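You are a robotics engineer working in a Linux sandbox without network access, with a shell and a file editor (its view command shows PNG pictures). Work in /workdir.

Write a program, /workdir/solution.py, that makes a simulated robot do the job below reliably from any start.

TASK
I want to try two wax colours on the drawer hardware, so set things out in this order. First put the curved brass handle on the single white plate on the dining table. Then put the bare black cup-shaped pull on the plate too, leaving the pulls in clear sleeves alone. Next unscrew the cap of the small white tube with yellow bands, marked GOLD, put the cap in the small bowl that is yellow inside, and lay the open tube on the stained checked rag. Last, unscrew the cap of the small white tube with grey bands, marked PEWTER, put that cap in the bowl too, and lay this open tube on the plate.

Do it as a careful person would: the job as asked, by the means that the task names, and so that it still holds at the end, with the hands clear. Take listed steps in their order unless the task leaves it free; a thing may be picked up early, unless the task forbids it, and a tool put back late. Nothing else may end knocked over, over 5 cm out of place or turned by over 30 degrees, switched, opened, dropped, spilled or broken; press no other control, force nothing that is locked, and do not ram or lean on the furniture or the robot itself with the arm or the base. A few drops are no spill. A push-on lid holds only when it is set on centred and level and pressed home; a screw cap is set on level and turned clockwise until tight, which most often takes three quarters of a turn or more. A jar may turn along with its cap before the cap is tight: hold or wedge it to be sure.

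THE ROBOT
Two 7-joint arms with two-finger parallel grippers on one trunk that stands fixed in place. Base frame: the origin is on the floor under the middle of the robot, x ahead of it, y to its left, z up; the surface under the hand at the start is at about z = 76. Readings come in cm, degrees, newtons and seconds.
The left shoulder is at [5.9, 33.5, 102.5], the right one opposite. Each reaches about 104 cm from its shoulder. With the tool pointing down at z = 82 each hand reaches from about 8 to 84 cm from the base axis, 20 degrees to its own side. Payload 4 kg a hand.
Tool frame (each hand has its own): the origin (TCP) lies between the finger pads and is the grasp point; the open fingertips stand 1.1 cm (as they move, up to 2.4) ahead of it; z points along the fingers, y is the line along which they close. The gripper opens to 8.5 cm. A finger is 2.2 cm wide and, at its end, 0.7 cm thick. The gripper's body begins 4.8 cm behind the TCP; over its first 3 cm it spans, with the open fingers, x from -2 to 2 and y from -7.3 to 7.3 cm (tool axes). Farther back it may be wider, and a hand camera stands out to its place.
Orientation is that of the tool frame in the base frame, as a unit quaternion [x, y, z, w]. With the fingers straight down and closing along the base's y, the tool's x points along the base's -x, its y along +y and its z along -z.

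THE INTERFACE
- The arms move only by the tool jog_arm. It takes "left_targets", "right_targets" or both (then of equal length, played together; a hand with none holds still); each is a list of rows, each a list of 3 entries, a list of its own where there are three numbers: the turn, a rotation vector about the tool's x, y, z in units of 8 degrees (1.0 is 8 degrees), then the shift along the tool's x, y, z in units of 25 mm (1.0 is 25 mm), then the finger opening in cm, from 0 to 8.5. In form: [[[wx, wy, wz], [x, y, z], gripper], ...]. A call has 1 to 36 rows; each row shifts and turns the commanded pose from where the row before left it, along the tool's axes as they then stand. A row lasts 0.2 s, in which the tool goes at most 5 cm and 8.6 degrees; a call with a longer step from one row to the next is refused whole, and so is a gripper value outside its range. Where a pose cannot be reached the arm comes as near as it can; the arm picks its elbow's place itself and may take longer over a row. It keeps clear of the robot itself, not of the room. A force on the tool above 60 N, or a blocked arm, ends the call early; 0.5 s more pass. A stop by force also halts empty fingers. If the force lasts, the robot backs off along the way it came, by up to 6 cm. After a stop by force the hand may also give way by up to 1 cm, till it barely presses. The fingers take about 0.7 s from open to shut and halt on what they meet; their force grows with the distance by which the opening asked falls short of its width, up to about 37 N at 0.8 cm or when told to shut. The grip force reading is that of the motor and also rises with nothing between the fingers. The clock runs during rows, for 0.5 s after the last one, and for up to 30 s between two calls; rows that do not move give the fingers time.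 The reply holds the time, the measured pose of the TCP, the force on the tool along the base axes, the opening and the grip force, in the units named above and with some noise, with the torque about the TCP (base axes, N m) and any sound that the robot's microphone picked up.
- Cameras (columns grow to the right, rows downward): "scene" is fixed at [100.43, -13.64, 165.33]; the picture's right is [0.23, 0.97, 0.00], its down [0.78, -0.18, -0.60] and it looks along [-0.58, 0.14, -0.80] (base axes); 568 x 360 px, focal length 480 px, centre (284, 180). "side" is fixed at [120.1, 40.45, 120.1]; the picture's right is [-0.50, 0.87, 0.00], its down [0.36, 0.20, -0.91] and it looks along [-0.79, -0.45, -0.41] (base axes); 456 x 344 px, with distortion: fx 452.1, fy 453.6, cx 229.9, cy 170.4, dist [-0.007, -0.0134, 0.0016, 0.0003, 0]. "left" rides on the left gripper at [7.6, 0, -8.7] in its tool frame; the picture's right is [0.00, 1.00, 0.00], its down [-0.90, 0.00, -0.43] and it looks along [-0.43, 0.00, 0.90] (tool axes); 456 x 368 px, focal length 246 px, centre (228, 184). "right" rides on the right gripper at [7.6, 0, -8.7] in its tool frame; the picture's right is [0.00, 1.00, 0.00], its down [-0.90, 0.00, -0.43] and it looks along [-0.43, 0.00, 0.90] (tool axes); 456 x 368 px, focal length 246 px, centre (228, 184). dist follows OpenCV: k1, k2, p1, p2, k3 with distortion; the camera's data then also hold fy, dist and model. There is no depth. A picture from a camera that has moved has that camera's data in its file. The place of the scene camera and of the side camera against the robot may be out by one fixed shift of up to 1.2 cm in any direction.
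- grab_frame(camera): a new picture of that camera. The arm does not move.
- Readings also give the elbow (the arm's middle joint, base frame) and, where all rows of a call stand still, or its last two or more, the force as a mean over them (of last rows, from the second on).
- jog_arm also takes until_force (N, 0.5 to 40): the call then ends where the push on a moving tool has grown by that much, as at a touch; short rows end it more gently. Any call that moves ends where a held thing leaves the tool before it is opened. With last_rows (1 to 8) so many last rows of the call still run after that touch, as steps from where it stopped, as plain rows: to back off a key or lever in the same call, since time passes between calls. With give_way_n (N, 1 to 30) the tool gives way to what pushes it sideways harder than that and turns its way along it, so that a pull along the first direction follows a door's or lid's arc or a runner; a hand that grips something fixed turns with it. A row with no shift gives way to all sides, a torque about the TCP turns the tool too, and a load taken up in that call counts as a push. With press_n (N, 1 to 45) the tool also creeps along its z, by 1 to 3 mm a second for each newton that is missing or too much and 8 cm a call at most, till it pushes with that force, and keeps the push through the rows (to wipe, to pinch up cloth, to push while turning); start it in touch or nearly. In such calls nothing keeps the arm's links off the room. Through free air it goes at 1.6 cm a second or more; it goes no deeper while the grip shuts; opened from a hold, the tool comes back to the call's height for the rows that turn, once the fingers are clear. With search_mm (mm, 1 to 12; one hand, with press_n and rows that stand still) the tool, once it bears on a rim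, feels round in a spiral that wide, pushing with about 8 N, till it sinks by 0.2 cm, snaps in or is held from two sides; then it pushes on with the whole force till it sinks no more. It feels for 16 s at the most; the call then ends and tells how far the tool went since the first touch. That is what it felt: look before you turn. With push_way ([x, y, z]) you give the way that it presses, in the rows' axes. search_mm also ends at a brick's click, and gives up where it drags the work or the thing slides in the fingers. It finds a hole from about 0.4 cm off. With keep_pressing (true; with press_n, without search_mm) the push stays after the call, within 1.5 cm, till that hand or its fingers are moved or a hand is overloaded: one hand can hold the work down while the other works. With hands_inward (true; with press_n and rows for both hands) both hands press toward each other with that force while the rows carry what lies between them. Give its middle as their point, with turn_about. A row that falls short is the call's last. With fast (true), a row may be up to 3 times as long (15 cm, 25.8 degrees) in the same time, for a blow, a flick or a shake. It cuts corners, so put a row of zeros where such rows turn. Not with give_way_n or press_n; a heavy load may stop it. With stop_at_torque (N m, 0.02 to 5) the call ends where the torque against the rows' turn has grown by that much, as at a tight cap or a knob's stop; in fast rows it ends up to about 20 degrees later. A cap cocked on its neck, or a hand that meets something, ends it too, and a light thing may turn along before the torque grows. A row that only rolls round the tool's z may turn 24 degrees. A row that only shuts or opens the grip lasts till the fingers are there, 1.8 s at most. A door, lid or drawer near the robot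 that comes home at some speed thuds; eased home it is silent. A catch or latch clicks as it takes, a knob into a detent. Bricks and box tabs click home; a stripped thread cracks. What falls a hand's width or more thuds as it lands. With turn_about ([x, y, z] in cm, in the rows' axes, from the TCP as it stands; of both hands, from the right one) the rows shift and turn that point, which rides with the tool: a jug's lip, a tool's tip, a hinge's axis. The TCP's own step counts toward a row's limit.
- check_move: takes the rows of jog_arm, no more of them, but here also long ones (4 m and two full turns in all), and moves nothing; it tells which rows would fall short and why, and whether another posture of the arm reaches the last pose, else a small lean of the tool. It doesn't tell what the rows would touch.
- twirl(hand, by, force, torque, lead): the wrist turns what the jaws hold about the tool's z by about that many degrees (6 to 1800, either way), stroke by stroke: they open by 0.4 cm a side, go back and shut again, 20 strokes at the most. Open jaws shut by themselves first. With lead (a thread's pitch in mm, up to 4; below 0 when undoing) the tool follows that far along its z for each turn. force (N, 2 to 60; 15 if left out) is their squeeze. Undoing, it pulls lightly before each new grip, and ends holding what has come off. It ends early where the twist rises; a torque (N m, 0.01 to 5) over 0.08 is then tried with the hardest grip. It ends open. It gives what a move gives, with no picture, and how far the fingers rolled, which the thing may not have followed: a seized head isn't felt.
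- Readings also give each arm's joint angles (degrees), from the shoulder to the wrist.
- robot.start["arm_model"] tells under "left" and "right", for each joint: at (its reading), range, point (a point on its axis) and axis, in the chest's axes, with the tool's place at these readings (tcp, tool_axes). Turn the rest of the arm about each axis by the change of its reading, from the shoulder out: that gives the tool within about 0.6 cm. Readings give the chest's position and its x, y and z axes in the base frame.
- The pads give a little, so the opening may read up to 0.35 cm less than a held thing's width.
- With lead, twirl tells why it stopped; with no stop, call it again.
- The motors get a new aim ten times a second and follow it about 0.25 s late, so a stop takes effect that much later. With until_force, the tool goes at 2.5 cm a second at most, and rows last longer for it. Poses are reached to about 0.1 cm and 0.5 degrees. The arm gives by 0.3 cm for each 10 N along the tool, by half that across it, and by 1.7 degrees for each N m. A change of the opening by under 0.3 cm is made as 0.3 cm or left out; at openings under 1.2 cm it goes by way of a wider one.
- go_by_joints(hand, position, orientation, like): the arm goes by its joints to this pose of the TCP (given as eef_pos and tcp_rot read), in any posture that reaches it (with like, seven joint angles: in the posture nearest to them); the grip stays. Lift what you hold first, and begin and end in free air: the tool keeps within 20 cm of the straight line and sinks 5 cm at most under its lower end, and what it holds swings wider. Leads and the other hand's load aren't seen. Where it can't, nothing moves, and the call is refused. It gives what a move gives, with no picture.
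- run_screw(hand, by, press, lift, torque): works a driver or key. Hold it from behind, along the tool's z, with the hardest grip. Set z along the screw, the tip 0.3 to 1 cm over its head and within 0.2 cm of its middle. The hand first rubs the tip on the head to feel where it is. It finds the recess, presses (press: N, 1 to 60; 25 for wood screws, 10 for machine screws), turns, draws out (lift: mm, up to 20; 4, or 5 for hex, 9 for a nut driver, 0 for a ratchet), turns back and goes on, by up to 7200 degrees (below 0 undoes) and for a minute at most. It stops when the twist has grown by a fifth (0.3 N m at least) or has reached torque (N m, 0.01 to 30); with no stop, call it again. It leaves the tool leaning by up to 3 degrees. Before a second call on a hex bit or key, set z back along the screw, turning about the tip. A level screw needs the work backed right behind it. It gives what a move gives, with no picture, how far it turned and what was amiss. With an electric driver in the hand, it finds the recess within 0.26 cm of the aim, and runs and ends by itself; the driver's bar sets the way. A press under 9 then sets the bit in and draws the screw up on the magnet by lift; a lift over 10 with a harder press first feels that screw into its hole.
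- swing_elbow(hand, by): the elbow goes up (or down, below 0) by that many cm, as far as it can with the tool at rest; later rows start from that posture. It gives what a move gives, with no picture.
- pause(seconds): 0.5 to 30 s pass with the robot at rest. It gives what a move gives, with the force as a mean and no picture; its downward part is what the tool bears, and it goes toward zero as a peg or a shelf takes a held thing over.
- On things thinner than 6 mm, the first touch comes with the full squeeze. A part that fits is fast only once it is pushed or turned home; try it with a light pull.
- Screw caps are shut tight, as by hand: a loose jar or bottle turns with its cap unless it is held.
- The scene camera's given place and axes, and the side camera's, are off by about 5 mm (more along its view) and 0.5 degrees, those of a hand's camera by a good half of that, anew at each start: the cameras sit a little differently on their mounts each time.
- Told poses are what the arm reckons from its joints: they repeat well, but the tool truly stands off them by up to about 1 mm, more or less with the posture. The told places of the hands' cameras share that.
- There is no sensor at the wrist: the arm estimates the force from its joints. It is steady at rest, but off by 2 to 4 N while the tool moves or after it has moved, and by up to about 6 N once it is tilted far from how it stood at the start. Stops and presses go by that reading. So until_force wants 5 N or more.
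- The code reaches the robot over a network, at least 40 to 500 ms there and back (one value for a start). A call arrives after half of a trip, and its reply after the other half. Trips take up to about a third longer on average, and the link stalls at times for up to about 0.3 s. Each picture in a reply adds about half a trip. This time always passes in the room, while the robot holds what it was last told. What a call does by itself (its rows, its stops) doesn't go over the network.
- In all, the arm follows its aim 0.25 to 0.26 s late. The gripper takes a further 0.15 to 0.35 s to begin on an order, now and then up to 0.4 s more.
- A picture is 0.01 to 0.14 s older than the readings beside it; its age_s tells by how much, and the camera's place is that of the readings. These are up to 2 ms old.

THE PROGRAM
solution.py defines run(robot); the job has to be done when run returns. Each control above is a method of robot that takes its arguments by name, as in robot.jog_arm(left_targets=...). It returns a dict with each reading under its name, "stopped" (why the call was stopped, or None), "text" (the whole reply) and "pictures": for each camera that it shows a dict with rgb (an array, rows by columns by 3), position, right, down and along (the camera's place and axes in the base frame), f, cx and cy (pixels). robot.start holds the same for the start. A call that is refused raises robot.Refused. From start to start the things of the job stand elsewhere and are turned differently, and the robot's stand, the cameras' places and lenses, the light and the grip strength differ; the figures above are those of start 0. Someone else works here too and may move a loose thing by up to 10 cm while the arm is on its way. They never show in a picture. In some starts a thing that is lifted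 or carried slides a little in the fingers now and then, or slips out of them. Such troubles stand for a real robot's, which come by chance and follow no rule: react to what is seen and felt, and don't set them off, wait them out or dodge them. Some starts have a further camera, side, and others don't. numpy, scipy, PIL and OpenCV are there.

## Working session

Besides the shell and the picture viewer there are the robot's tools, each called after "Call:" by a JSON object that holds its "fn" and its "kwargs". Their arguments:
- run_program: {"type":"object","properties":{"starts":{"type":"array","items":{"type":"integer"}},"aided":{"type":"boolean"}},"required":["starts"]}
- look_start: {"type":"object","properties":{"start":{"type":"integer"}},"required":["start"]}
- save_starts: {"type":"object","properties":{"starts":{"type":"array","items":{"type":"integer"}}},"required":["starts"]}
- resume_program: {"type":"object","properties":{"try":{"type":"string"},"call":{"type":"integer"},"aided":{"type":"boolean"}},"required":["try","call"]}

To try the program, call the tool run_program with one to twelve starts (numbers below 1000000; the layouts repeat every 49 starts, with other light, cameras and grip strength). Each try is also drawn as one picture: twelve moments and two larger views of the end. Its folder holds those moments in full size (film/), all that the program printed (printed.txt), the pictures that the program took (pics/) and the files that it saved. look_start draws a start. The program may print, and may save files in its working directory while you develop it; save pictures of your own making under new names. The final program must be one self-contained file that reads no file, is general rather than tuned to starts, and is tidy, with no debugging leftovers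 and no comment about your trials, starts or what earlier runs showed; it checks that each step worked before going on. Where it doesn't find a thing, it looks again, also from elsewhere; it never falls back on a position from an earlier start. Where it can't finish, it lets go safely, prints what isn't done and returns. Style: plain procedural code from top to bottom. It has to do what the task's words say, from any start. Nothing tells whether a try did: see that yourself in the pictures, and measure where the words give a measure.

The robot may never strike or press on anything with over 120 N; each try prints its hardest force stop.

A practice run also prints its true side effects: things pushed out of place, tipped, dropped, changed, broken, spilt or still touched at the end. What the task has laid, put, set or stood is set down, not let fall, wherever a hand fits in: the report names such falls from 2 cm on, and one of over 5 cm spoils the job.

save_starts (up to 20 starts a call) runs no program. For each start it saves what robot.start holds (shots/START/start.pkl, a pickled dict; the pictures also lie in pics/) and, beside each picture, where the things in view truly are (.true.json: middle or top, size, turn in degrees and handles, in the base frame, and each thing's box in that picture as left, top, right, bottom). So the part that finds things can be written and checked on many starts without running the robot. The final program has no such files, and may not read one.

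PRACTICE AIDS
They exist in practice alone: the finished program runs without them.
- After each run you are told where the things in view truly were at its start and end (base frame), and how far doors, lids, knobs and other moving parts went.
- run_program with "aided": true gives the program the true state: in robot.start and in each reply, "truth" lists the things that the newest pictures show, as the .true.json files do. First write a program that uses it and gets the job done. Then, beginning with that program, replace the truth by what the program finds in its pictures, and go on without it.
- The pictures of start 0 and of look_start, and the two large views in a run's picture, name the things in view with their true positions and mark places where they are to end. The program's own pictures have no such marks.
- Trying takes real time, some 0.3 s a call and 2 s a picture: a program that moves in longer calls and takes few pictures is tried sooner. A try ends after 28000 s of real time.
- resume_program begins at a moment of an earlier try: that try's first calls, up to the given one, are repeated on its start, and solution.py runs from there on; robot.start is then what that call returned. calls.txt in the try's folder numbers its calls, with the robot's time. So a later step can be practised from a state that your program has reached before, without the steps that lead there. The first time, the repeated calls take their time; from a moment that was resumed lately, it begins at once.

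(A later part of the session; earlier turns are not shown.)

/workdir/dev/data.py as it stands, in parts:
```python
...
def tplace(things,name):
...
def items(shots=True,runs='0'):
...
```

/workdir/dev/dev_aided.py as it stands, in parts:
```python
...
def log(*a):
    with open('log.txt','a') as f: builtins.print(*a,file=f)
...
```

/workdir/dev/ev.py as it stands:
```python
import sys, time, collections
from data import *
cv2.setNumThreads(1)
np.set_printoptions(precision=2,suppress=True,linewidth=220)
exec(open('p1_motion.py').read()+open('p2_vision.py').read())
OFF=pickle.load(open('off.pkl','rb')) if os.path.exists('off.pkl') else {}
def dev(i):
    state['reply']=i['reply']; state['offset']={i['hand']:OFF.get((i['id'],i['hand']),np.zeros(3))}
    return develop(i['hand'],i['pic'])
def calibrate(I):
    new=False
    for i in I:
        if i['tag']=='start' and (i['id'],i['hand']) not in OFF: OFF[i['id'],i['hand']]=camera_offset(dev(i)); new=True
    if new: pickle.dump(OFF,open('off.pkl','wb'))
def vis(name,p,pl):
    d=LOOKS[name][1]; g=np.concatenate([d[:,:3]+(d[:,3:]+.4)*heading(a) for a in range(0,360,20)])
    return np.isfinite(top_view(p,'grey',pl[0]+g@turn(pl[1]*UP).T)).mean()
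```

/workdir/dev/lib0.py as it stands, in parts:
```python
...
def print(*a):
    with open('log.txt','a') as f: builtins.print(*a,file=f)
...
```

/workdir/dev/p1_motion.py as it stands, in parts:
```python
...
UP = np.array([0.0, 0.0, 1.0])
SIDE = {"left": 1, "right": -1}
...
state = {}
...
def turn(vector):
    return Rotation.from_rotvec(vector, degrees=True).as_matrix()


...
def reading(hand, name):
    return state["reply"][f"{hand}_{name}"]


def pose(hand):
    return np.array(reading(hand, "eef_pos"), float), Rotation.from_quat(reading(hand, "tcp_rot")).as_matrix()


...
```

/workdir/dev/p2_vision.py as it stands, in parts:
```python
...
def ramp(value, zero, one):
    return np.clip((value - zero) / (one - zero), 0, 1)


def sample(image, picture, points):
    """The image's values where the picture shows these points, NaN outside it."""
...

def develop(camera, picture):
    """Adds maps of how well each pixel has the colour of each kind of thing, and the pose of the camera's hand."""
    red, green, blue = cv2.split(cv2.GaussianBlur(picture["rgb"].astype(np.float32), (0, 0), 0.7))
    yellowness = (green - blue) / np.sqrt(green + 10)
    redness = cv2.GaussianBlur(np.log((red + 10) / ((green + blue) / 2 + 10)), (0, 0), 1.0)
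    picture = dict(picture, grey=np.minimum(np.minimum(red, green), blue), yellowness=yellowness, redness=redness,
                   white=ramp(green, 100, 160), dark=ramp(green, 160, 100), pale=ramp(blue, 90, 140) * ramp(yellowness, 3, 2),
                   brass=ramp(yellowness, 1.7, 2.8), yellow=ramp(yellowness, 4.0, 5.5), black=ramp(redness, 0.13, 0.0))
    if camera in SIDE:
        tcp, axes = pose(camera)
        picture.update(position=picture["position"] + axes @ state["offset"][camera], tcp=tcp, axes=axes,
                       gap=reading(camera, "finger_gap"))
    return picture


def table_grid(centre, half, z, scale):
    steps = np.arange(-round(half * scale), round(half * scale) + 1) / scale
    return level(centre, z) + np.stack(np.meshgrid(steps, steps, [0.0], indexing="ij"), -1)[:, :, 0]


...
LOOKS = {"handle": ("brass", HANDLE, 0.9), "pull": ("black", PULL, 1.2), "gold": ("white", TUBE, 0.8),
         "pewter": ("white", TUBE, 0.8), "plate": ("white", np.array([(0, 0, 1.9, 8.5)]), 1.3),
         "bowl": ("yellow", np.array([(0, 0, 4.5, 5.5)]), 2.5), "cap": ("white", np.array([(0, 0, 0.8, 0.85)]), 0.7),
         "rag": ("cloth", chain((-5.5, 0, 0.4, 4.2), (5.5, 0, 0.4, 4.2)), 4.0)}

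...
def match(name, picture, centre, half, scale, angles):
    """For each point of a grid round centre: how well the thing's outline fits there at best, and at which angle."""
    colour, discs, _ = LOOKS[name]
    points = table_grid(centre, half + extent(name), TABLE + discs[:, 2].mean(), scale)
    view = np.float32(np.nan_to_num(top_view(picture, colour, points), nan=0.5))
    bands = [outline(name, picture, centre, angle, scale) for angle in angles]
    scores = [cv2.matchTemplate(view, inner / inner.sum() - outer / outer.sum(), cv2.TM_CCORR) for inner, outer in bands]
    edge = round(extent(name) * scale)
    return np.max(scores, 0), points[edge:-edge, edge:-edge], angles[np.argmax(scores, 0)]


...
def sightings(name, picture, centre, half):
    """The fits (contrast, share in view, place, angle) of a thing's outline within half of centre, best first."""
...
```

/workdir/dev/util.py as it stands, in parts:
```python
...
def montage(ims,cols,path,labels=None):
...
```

```bash
cd /workdir/dev; sed -i 's/"rag": ("cloth"/"rag": ("pale"/' p2_vision.py; export OMP_NUM_THREADS=1 OPENBLAS_NUM_THREADS=1; python3 ev1.py handle pull pewter plate bowl rag
```

```text
127.9397964477539
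== handle 68 [0.5  0.6  0.66 0.7  0.81]
 low 0.50/0.97 s30 start r; 0.59/1.00 s33 start l; 0.59/1.00 015_start1 survey r; 0.60/1.00 016_start37 handle_hover l; 0.61/1.00 016_start31 survey r; 0.62/1.00 018_start5 handle_hover l;
 neg 0.24/1.00 018_start31 survey l [98.0, 7.0]; 0.24/1.00 016_start31 survey l [98.0, 7.0]; 0.23/1.00 s34 start r [41.0, -41.0]; 0.22/1.00 016_start29 survey l [93.0, 7.0]; 0.22/1.00 s27 start r [49.0, -47.0]; 0.21/0.90 s18 start r [43.0, -35.0];
 err handle_check 15 [0.59 0.06 0.27 0.73 1.  ] [ 0.27 -0.48 -1.    0.67  1.  ] [0.99 0.5  3.   0.78 1.  ]
 err handle_hover 15 [ 0.13 -0.03  0.    0.67  1.  ] [-0.1  -0.47 -3.    0.6   1.  ] [0.26 0.38 2.   0.74 1.  ]
 err start 23 [ 0.16 -0.03  0.35  0.7   1.  ] [-0.2  -0.36 -3.    0.5   0.97] [0.47 0.26 3.   0.81 1.  ]
 err survey 15 [ 0.16  0.   -0.13  0.67  1.  ] [-0.04 -0.37 -1.    0.59  1.  ] [0.38 0.15 1.   0.77 1.  ]
== pull 64 [0.35 0.68 0.78 0.85 0.93]
 low 0.35/0.95 s9 start l; 0.49/1.00 s33 start l; 0.57/1.00 s4 start l; 0.68/1.00 s34 start l; 0.69/1.00 s24 start l; 0.69/1.00 s15 start l;
 neg 0.64/1.00 s5 start r [45.0, -24.0]; 0.64/1.00 s13 start r [45.0, -24.0]; 0.63/1.00 s15 start r [45.0, -29.0]; 0.63/1.00 s4 start r [50.0, -19.0]; 0.63/1.00 s35 start r [45.0, -29.0]; 0.62/1.00 s21 start r [45.0, -24.0];
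 err pull_hover 15 [-0.05 -0.01  0.53  0.86  1.  ] [-0.22 -0.36 -1.    0.72  1.  ] [0.15 0.39 2.   0.93 1.  ]
 err start 32 [-0.09 -0.01  0.31  0.77  1.  ] [-0.4  -0.45 -9.    0.35  0.95] [0.44 0.42 6.   0.9  1.  ]
 err survey 17 [-0.17 -0.16 -0.35  0.85  1.  ] [-0.62 -0.46 -4.    0.75  1.  ] [0.02 0.17 1.   0.91 1.  ]
== pewter 72 [0.66 0.71 0.77 0.8  0.86]
 low 0.66/1.00 s25 start r; 0.68/1.00 s4 start r; 0.69/1.00 s31 start r; 0.71/1.00 016_start22 pewter_hover l; 0.72/1.00 018_start31 pewter_hover l; 0.73/1.00 016_start22 pewter_hover l;
 neg 0.39/0.87 016_start22 pewter_hover l [47.0, -6.0]; 0.39/0.87 016_start22 pewter_hover l [47.0, -6.0]; 0.38/0.87 016_start22 pewter_hover l [47.0, -6.0]; 0.38/0.87 016_start22 pewter_hover l [47.0, -6.0]; 0.37/0.86 016_start22 pewter_hover l [47.0, -6.0]; 0.37/1.00 016_start22 survey r [63.0, -33.0];
 err pewter_hover 33 [ 0.14 -0.01  0.47  0.8   1.  ] [-0.11 -0.22 -0.7   0.71  1.  ] [0.47 0.18 2.07 0.86 1.  ]
 err start 39 [-0.01  0.08 -0.2   0.79  1.  ] [-0.23 -0.15 -0.7   0.66  1.  ] [0.23 0.35 2.07 0.86 1.  ]
== plate 97 [0.36 0.58 0.76 0.85 0.96]
 low 0.36/0.57 016_start30 plate_hold_pewter l; 0.45/0.55 016_start30 plate_hold_pull l; 0.48/0.94 016_start30 pewter_check l; 0.48/0.95 016_start30 pull_check l; 0.52/0.89 016_start37 pewter_check l; 0.60/0.94 016_start37 pull_check l;
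 neg 0.40/0.46 s25 start r [35.0, -50.0]; 0.23/0.68 016_start22 survey l [61.0, 36.0]; 0.14/0.59 018_start28 plate_hold_pull l [7.0, -19.0]; 0.02/0.72 018_start15 survey l [61.0, 36.0]; 0.00/0.91 018_start31 plate_hold_pull r [15.0, 16.0]; -0.04/1.00 s27 start l [48.0, 20.0];
 err pewter_check 13 [ 0.07 -0.09  0.    0.7   0.89] [-0.16 -0.25  0.    0.48  0.85] [0.35 0.09 0.   0.83 0.94]
 err plate_hold_handle 13 [ 0.18 -0.01  0.    0.86  0.51] [-0.19 -0.24  0.    0.79  0.47] [0.42 0.29 0.   0.9  0.55]
 err plate_hold_pewter 13 [ 0.06 -0.06  0.    0.75  0.57] [-0.17 -0.26  0.    0.36  0.55] [0.25 0.13 0.   0.87 0.59]
 err plate_hold_pull 7 [-0.04 -0.05  0.    0.82  0.52] [-0.22 -0.18  0.    0.45  0.48] [0.12 0.11 0.   0.93 0.55]
 err pull_check 15 [ 0.03 -0.04  0.    0.71  0.9 ] [-0.17 -0.27  0.    0.48  0.85] [0.18 0.13 0.   0.81 0.95]
 err start 36 [-0.03  0.01  0.    0.92  0.69] [-0.32 -0.39  0.    0.71  0.4 ] [0.33 0.44 0.   0.96 1.  ]
== bowl 66 [0.63 0.65 0.81 0.83 0.93]
 low 0.63/0.48 018_start31 bowl_hold_cap r; 0.64/0.48 016_start31 bowl_hold_cap r; 0.65/0.66 s34 start r; 0.65/0.48 016_start31 bowl_hold_cap r; 0.66/0.48 018_start31 bowl_hold_cap r; 0.71/0.46 s18 start r;
 neg
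 err bowl_check_cap 27 [0.01 0.03 0.   0.84 0.82] [-0.14 -0.17  0.    0.76  0.78] [0.21 0.26 0.   0.89 0.86]
 err bowl_hold_cap 27 [0.06 0.07 0.   0.81 0.49] [-0.11 -0.1   0.    0.63  0.48] [0.31 0.27 0.   0.93 0.51]
 err start 12 [-0.09  0.17  0.    0.81  0.56] [-0.36 -0.16  0.    0.65  0.42] [0.28 0.4  0.   0.91 1.  ]
== rag 54 [0.56 0.57 0.59 0.62 0.78]
 low 0.56/0.86 s8 start l; 0.56/0.86 s0 start l; 0.57/0.85 s21 start l; 0.57/0.42 018_start8 rag_hold_gold l; 0.57/0.81 s35 start l; 0.58/0.87 s11 start l;
 neg 0.78/0.44 s17 start l [34.0, 5.0]; 0.78/0.41 s37 start r [33.0, -2.0]; 0.77/0.43 s28 start r [34.0, -12.0]; 0.77/0.44 s29 start l [41.0, 11.0]; 0.76/0.46 s7 start l [41.0, 6.0]; 0.76/0.66 018_start15 survey r [87.0, 0.0];
 err rag_hold_gold 14 [  1.37  -2.45 151.14   0.63   0.44] [  1.05  -2.58 150.     0.57   0.42] [  1.68  -2.33 152.     0.67   0.46]
 err start 40 [  1.15  -2.27 148.7    0.62   0.9 ] [  0.65  -3.15 148.     0.56   0.61] [  1.66  -1.8  154.     0.78   1.  ]
```

```bash
cd /workdir/dev; export OMP_NUM_THREADS=1 OPENBLAS_NUM_THREADS=1; cat > ev4.py <<'EOF'
from ev import *
I=items(); calibrate(I)
I=[i for i in I if (i['tag']=='start' and i['id'][0]=='s') or i['tag'] in('survey','gold_hover','pewter_hover')]
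S=collections.defaultdict(list); ims=[]
for i in I:
    p=dev(i)
    for n in('gold','pewter','third'):
        if n=='third':
            if i['tag']!='survey' or i['hand']!='left': continue
            s=sightings('gold',p,np.array([95,25,76.]),8)
            if not s or s[0][0]<.5: continue
            pl=s[0][2:]
        else:
            pl=tplace(i['things'],n)
            if not pl or vis(n,p,pl)<.99 or pl[0][1]>0: continue
        g=table_grid((0,0),4.2,0,10)[:,36:49]; g[...,2]=np.interp(g[...,0],[-3.9,2.5,4.4],[.35,1.85,1.8]); P=pl[0]+g@turn(pl[1]*UP).T
        y=np.median(sample(p['yellowness'],p,P),1)
        rgb=np.stack([np.median(sample(p['rgb'][...,k].astype(float),p,P),1) for k in range(3)],1); k=y.argmax()
        S[n].append((y.max()-np.median(y),y.max(),(rgb[k,0]-rgb[k,1])/(rgb[k,0]-rgb[k,2]+1e-6),i['id'],i['tag'],rgb[k].round().tolist(),k))
for n,v in S.items():
    v.sort(); print(n,len(v),np.percentile([x[:3] for x in v],[0,5,50,95,100],axis=0).T)
    for x in (v[-4:] if n=='pewter' else v[:4]): print('  %.2f %.2f %.2f'%x[:3],*x[3:])
EOF
python3 ev4.py; python3 - <<'EOF'
from data import *
I=[i for i in items(False) if i['id'] in('016_start30','016_start37') and i['tag'] in('plate_hold_pewter','pull_check','plate_hold_pull')]
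J=[i for i in items(False) if i['tag']=='tip_edge'][::2][:12]+[i for i in items(False) if i['tag']=='tip_open'][::5][:6]
ims=[cv2.resize(i['pic']['rgb'],(304,245),interpolation=cv2.INTER_AREA) for i in I]+[cv2.resize(i['pic']['rgb'][110:290,118:338],(304,245)) for i in J]
montage(ims,6,'/workdir/view/a.png',[i['id'] for i in I+J])
EOF
```

```text
gold 76 [[ 2.2   2.66  5.11  6.99  7.98]
 [ 2.2   2.51  5.98  7.71  8.52]
 [-0.18 -0.01  0.17  0.3   0.5 ]]
  2.20 2.20 0.50 016_start37 gold_hover [104.0, 85.0, 66.0] 5
  2.29 2.36 0.31 018_start31 gold_hover [86.0, 76.0, 52.0] 6
  2.40 2.43 0.34 016_start31 gold_hover [96.0, 85.0, 64.0] 6
  2.41 2.42 0.03 s22 start [254.0, 253.0, 212.0] 4
pewter 72 [[ 0.01  0.02  0.21  0.57  0.68]
 [-0.29 -0.05  0.19  0.6   0.94]
 [-2.63 -0.65  0.7   4.11 54.72]]
  0.60 0.63 0.72 s19 start [33.0, 25.0, 22.0] 0
  0.62 0.39 0.71 018_start22 pewter_hover [62.0, 54.0, 51.0] 0
  0.64 0.57 0.55 016_start22 pewter_hover [66.0, 59.0, 53.0] 0
  0.68 0.19 0.74 015_start1 pewter_hover [20.0, 17.0, 16.0] 1
third 13 [[0.52 0.54 0.8  1.24 1.4 ]
 [0.5  0.6  1.18 1.8  2.05]
 [0.54 0.54 0.66 0.77 0.79]]
  0.52 0.95 0.63 018_start5 survey [146.0, 124.0, 111.0] 55
  0.55 0.50 0.76 016_start10 survey [160.0, 137.0, 130.0] 53
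  0.64 1.03 0.66 018_start8 survey [141.0, 116.0, 103.0] 0
  0.68 1.16 0.64 018_start13 survey [152.0, 121.0, 104.0] 0
```

View /workdir/view/a.png

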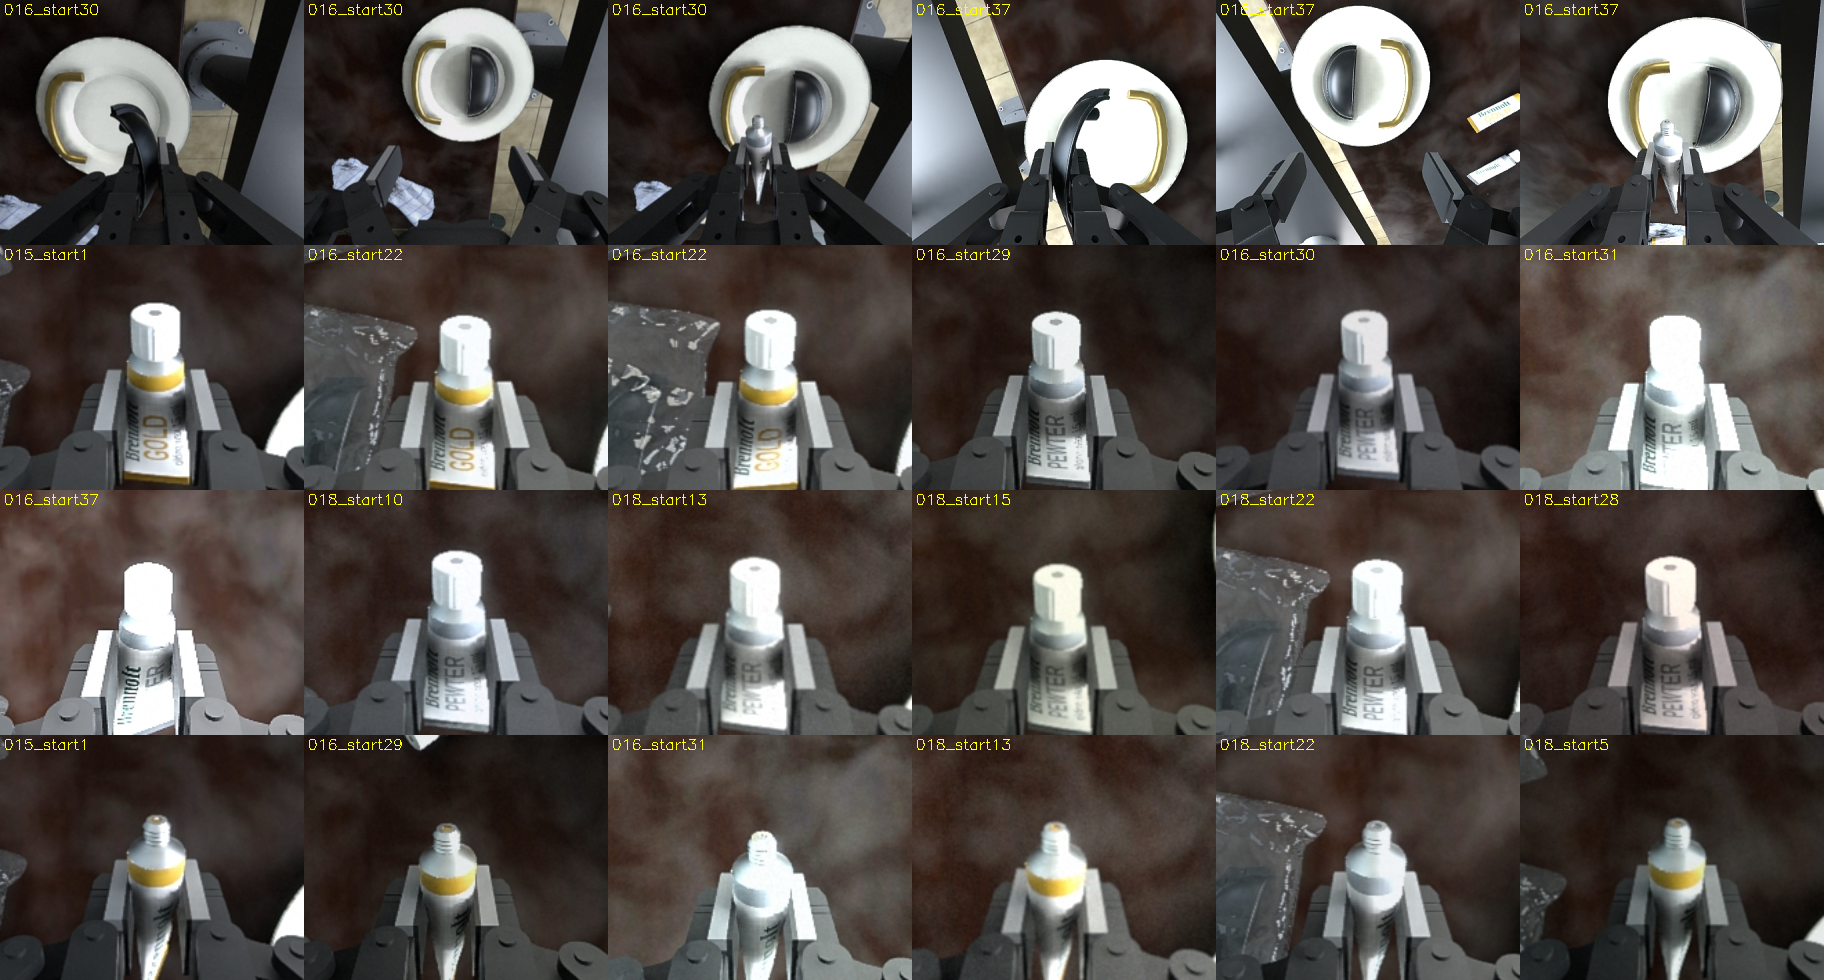

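```bash
cd /workdir/dev; export OMP_NUM_THREADS=1 OPENBLAS_NUM_THREADS=1; python3 - <<'EOF'
s=open('p2_vision.py').read()
a=s.index('def develop'); b=s.index('def table_grid')
s=s[:a]+'''def develop(camera, picture):
    """Adds maps of how well each pixel has the colour of each kind of thing, and the pose of the camera's hand."""
    red, green, blue = cv2.split(cv2.GaussianBlur(picture["rgb"].astype(np.float32), (0, 0), 0.7))
    dim, bright = np.percentile(green, [25, 99.7])
    white = ramp((green - dim) / (max(bright, 160) - dim), 0.3, 0.55)
    yellowness = (green - blue) / np.sqrt(green + 10)
    redness = cv2.GaussianBlur(np.log((red + 10) / ((green + blue) / 2 + 10)), (0, 0), 1.0)
    picture = dict(picture, grey=green, yellowness=yellowness, redness=redness, rustiness=red - 2 * green + blue,
                   white=white, dark=1 - white, pale=white * ramp(yellowness, 2.8, 1.7), brass=ramp(yellowness, 1.7, 2.8),
                   yellow=ramp(yellowness, 4.0, 5.5), black=ramp(redness, 0.13, 0.0),
                   wood=ramp(redness, 0.03, 0.09) * ramp(yellowness, 2.8, 1.7))
    if camera in SIDE:
        tcp, axes = pose(camera)
        picture.update(position=picture["position"] + axes @ state["offset"][camera], tcp=tcp, axes=axes,
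                       gap=reading(camera, "finger_gap"))
    return picture


'''+s[b:]
s=s.replace('"plate": ("white"','"plate": ("pale"')
s+='''

def bands(picture, colour, centre, angle):
    """How far a tube's bands stand out from its body in the given colour."""
    own = table_grid((0, 0), 3.6, 0, 10)[:-8, 29:44]
    own[..., 2] = np.interp(own[..., 0], [-3.9, 2.5], [0.35, 1.8])
    profile = np.percentile(sample(picture[colour], picture, centre + own @ turn(angle * UP).T), 70, axis=1)
    return profile.max() - np.median(profile)


def tube_tip(picture):
    """The end of the tube in the left hand and its width there, or None where it does not stand out."""
    own = table_grid((4.6, 0), 2.5, 1.25, 25)
    grey = sample(picture["grey"], picture, picture["tcp"] + own @ picture["axes"].T)
    labels, _ = ndimage.label(ndimage.binary_opening(grey > np.percentile(grey, [40, 99]).mean(), iterations=3))
    tube = np.isin(labels, labels[:8, 40:61]) & (labels > 0)
    length = np.flatnonzero(tube.any(1)).max(initial=0)
    if not 12 < length < 110 or tube[:, [0, -1]].any():
        return None
    end = tube[length - 12:length + 1]
    tip = (0.93 * own[length, 0, 0], own[:13][end][:, 1].mean(), 1.25)
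    return picture["tcp"] + picture["axes"] @ tip, end.sum(1).max() / 25
'''
s=s.replace("    bands = [outline","    masks = [outline").replace("for inner, outer in bands]","for inner, outer in masks]")
open('p2_vision.py','w').write(s)
EOF
cat > ev4.py <<'EOF'
from ev import *
I=items(); calibrate(I)
S=collections.defaultdict(list)
for i in [i for i in I if (i['tag']=='start' and i['id'][0]=='s') or i['tag'] in('survey','gold_hover','pewter_hover')]:
    p=dev(i)
    for n in('gold','pewter','third'):
        if n=='third':
            if i['tag']!='survey' or i['hand']!='left': continue
            s=sightings('gold',p,np.array([95,25,76.]),8)
            if not s or s[0][0]<.5: continue
            pl=s[0][2:]
        else:
            pl=tplace(i['things'],n)
            if not pl or vis(n,p,pl)<.99 or pl[0][1]>0: continue
        S[n].append((bands(p,'yellowness',*pl),bands(p,'rustiness',*pl)))
for n,v in S.items(): print(n,len(v),np.percentile(v,[0,5,50,95,100],axis=0).T)
for tag in('tip_edge','tip_face','tip_open'):
    E=[]
    for i in I:
        if i['tag']!=tag: continue
        p=dev(i); r=tube_tip(p)
        c=min((np.array(t['centre']) for t in i['things'] if 'wax tube' in t['name']),key=lambda c:np.linalg.norm(c-p['tcp']))
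        k=min((np.array(t['centre']) for t in i['things'] if 'tube cap' in t['name']),key=lambda c:np.linalg.norm(c-p['tcp']))
        if r is None: print('none',i['id'],i['n'],c-p['tcp']); continue
        tt=k+.7*(k-c)/np.linalg.norm(k-c)
        E.append([*((r[0]-tt)@p['axes']),*((r[0]-p['tcp'])@p['axes'])[:2],r[1]])
    E=np.array(E); print(tag,len(E),E.mean(0),E.std(0),E.min(0),E.max(0))
EOF
python3 ev4.py
```

```text
gold 76 [[ 2.34  3.21  4.99  6.19  7.15]
 [ 0.32  0.64  7.46 15.95 21.06]]
pewter 72 [[ 0.01  0.01  0.08  0.33  0.38]
 [ 0.4   0.54  1.21  6.82 11.17]]
third 13 [[ 0.41  0.46  0.8   1.16  1.35]
 [ 3.95  3.95 17.41 19.27 19.61]]
tip_edge 29 [ 0.1  -0.01 -0.04  3.78  0.03  1.53] [0.11 0.13 0.11 0.1  0.11 0.03] [-0.12 -0.28 -0.47  3.53 -0.14  1.48] [0.33 0.19 0.11 3.98 0.21 1.6 ]
tip_face 29 [-0.21  0.01  0.76  3.85  0.01  1.55] [0.12 0.12 0.11 0.13 0.13 0.05] [-0.43 -0.19  0.56  3.61 -0.22  1.44] [0.07 0.22 1.   4.09 0.25 1.64]
tip_open 29 [-4.55 -0.18 -0.59  3.21 -0.03  0.84] [1.22 1.2  2.43 0.59 0.28 0.15] [ -5.22  -6.48 -13.4    2.68  -1.28   0.44] [0.17 0.33 0.97 5.91 0.23 1.48]
```

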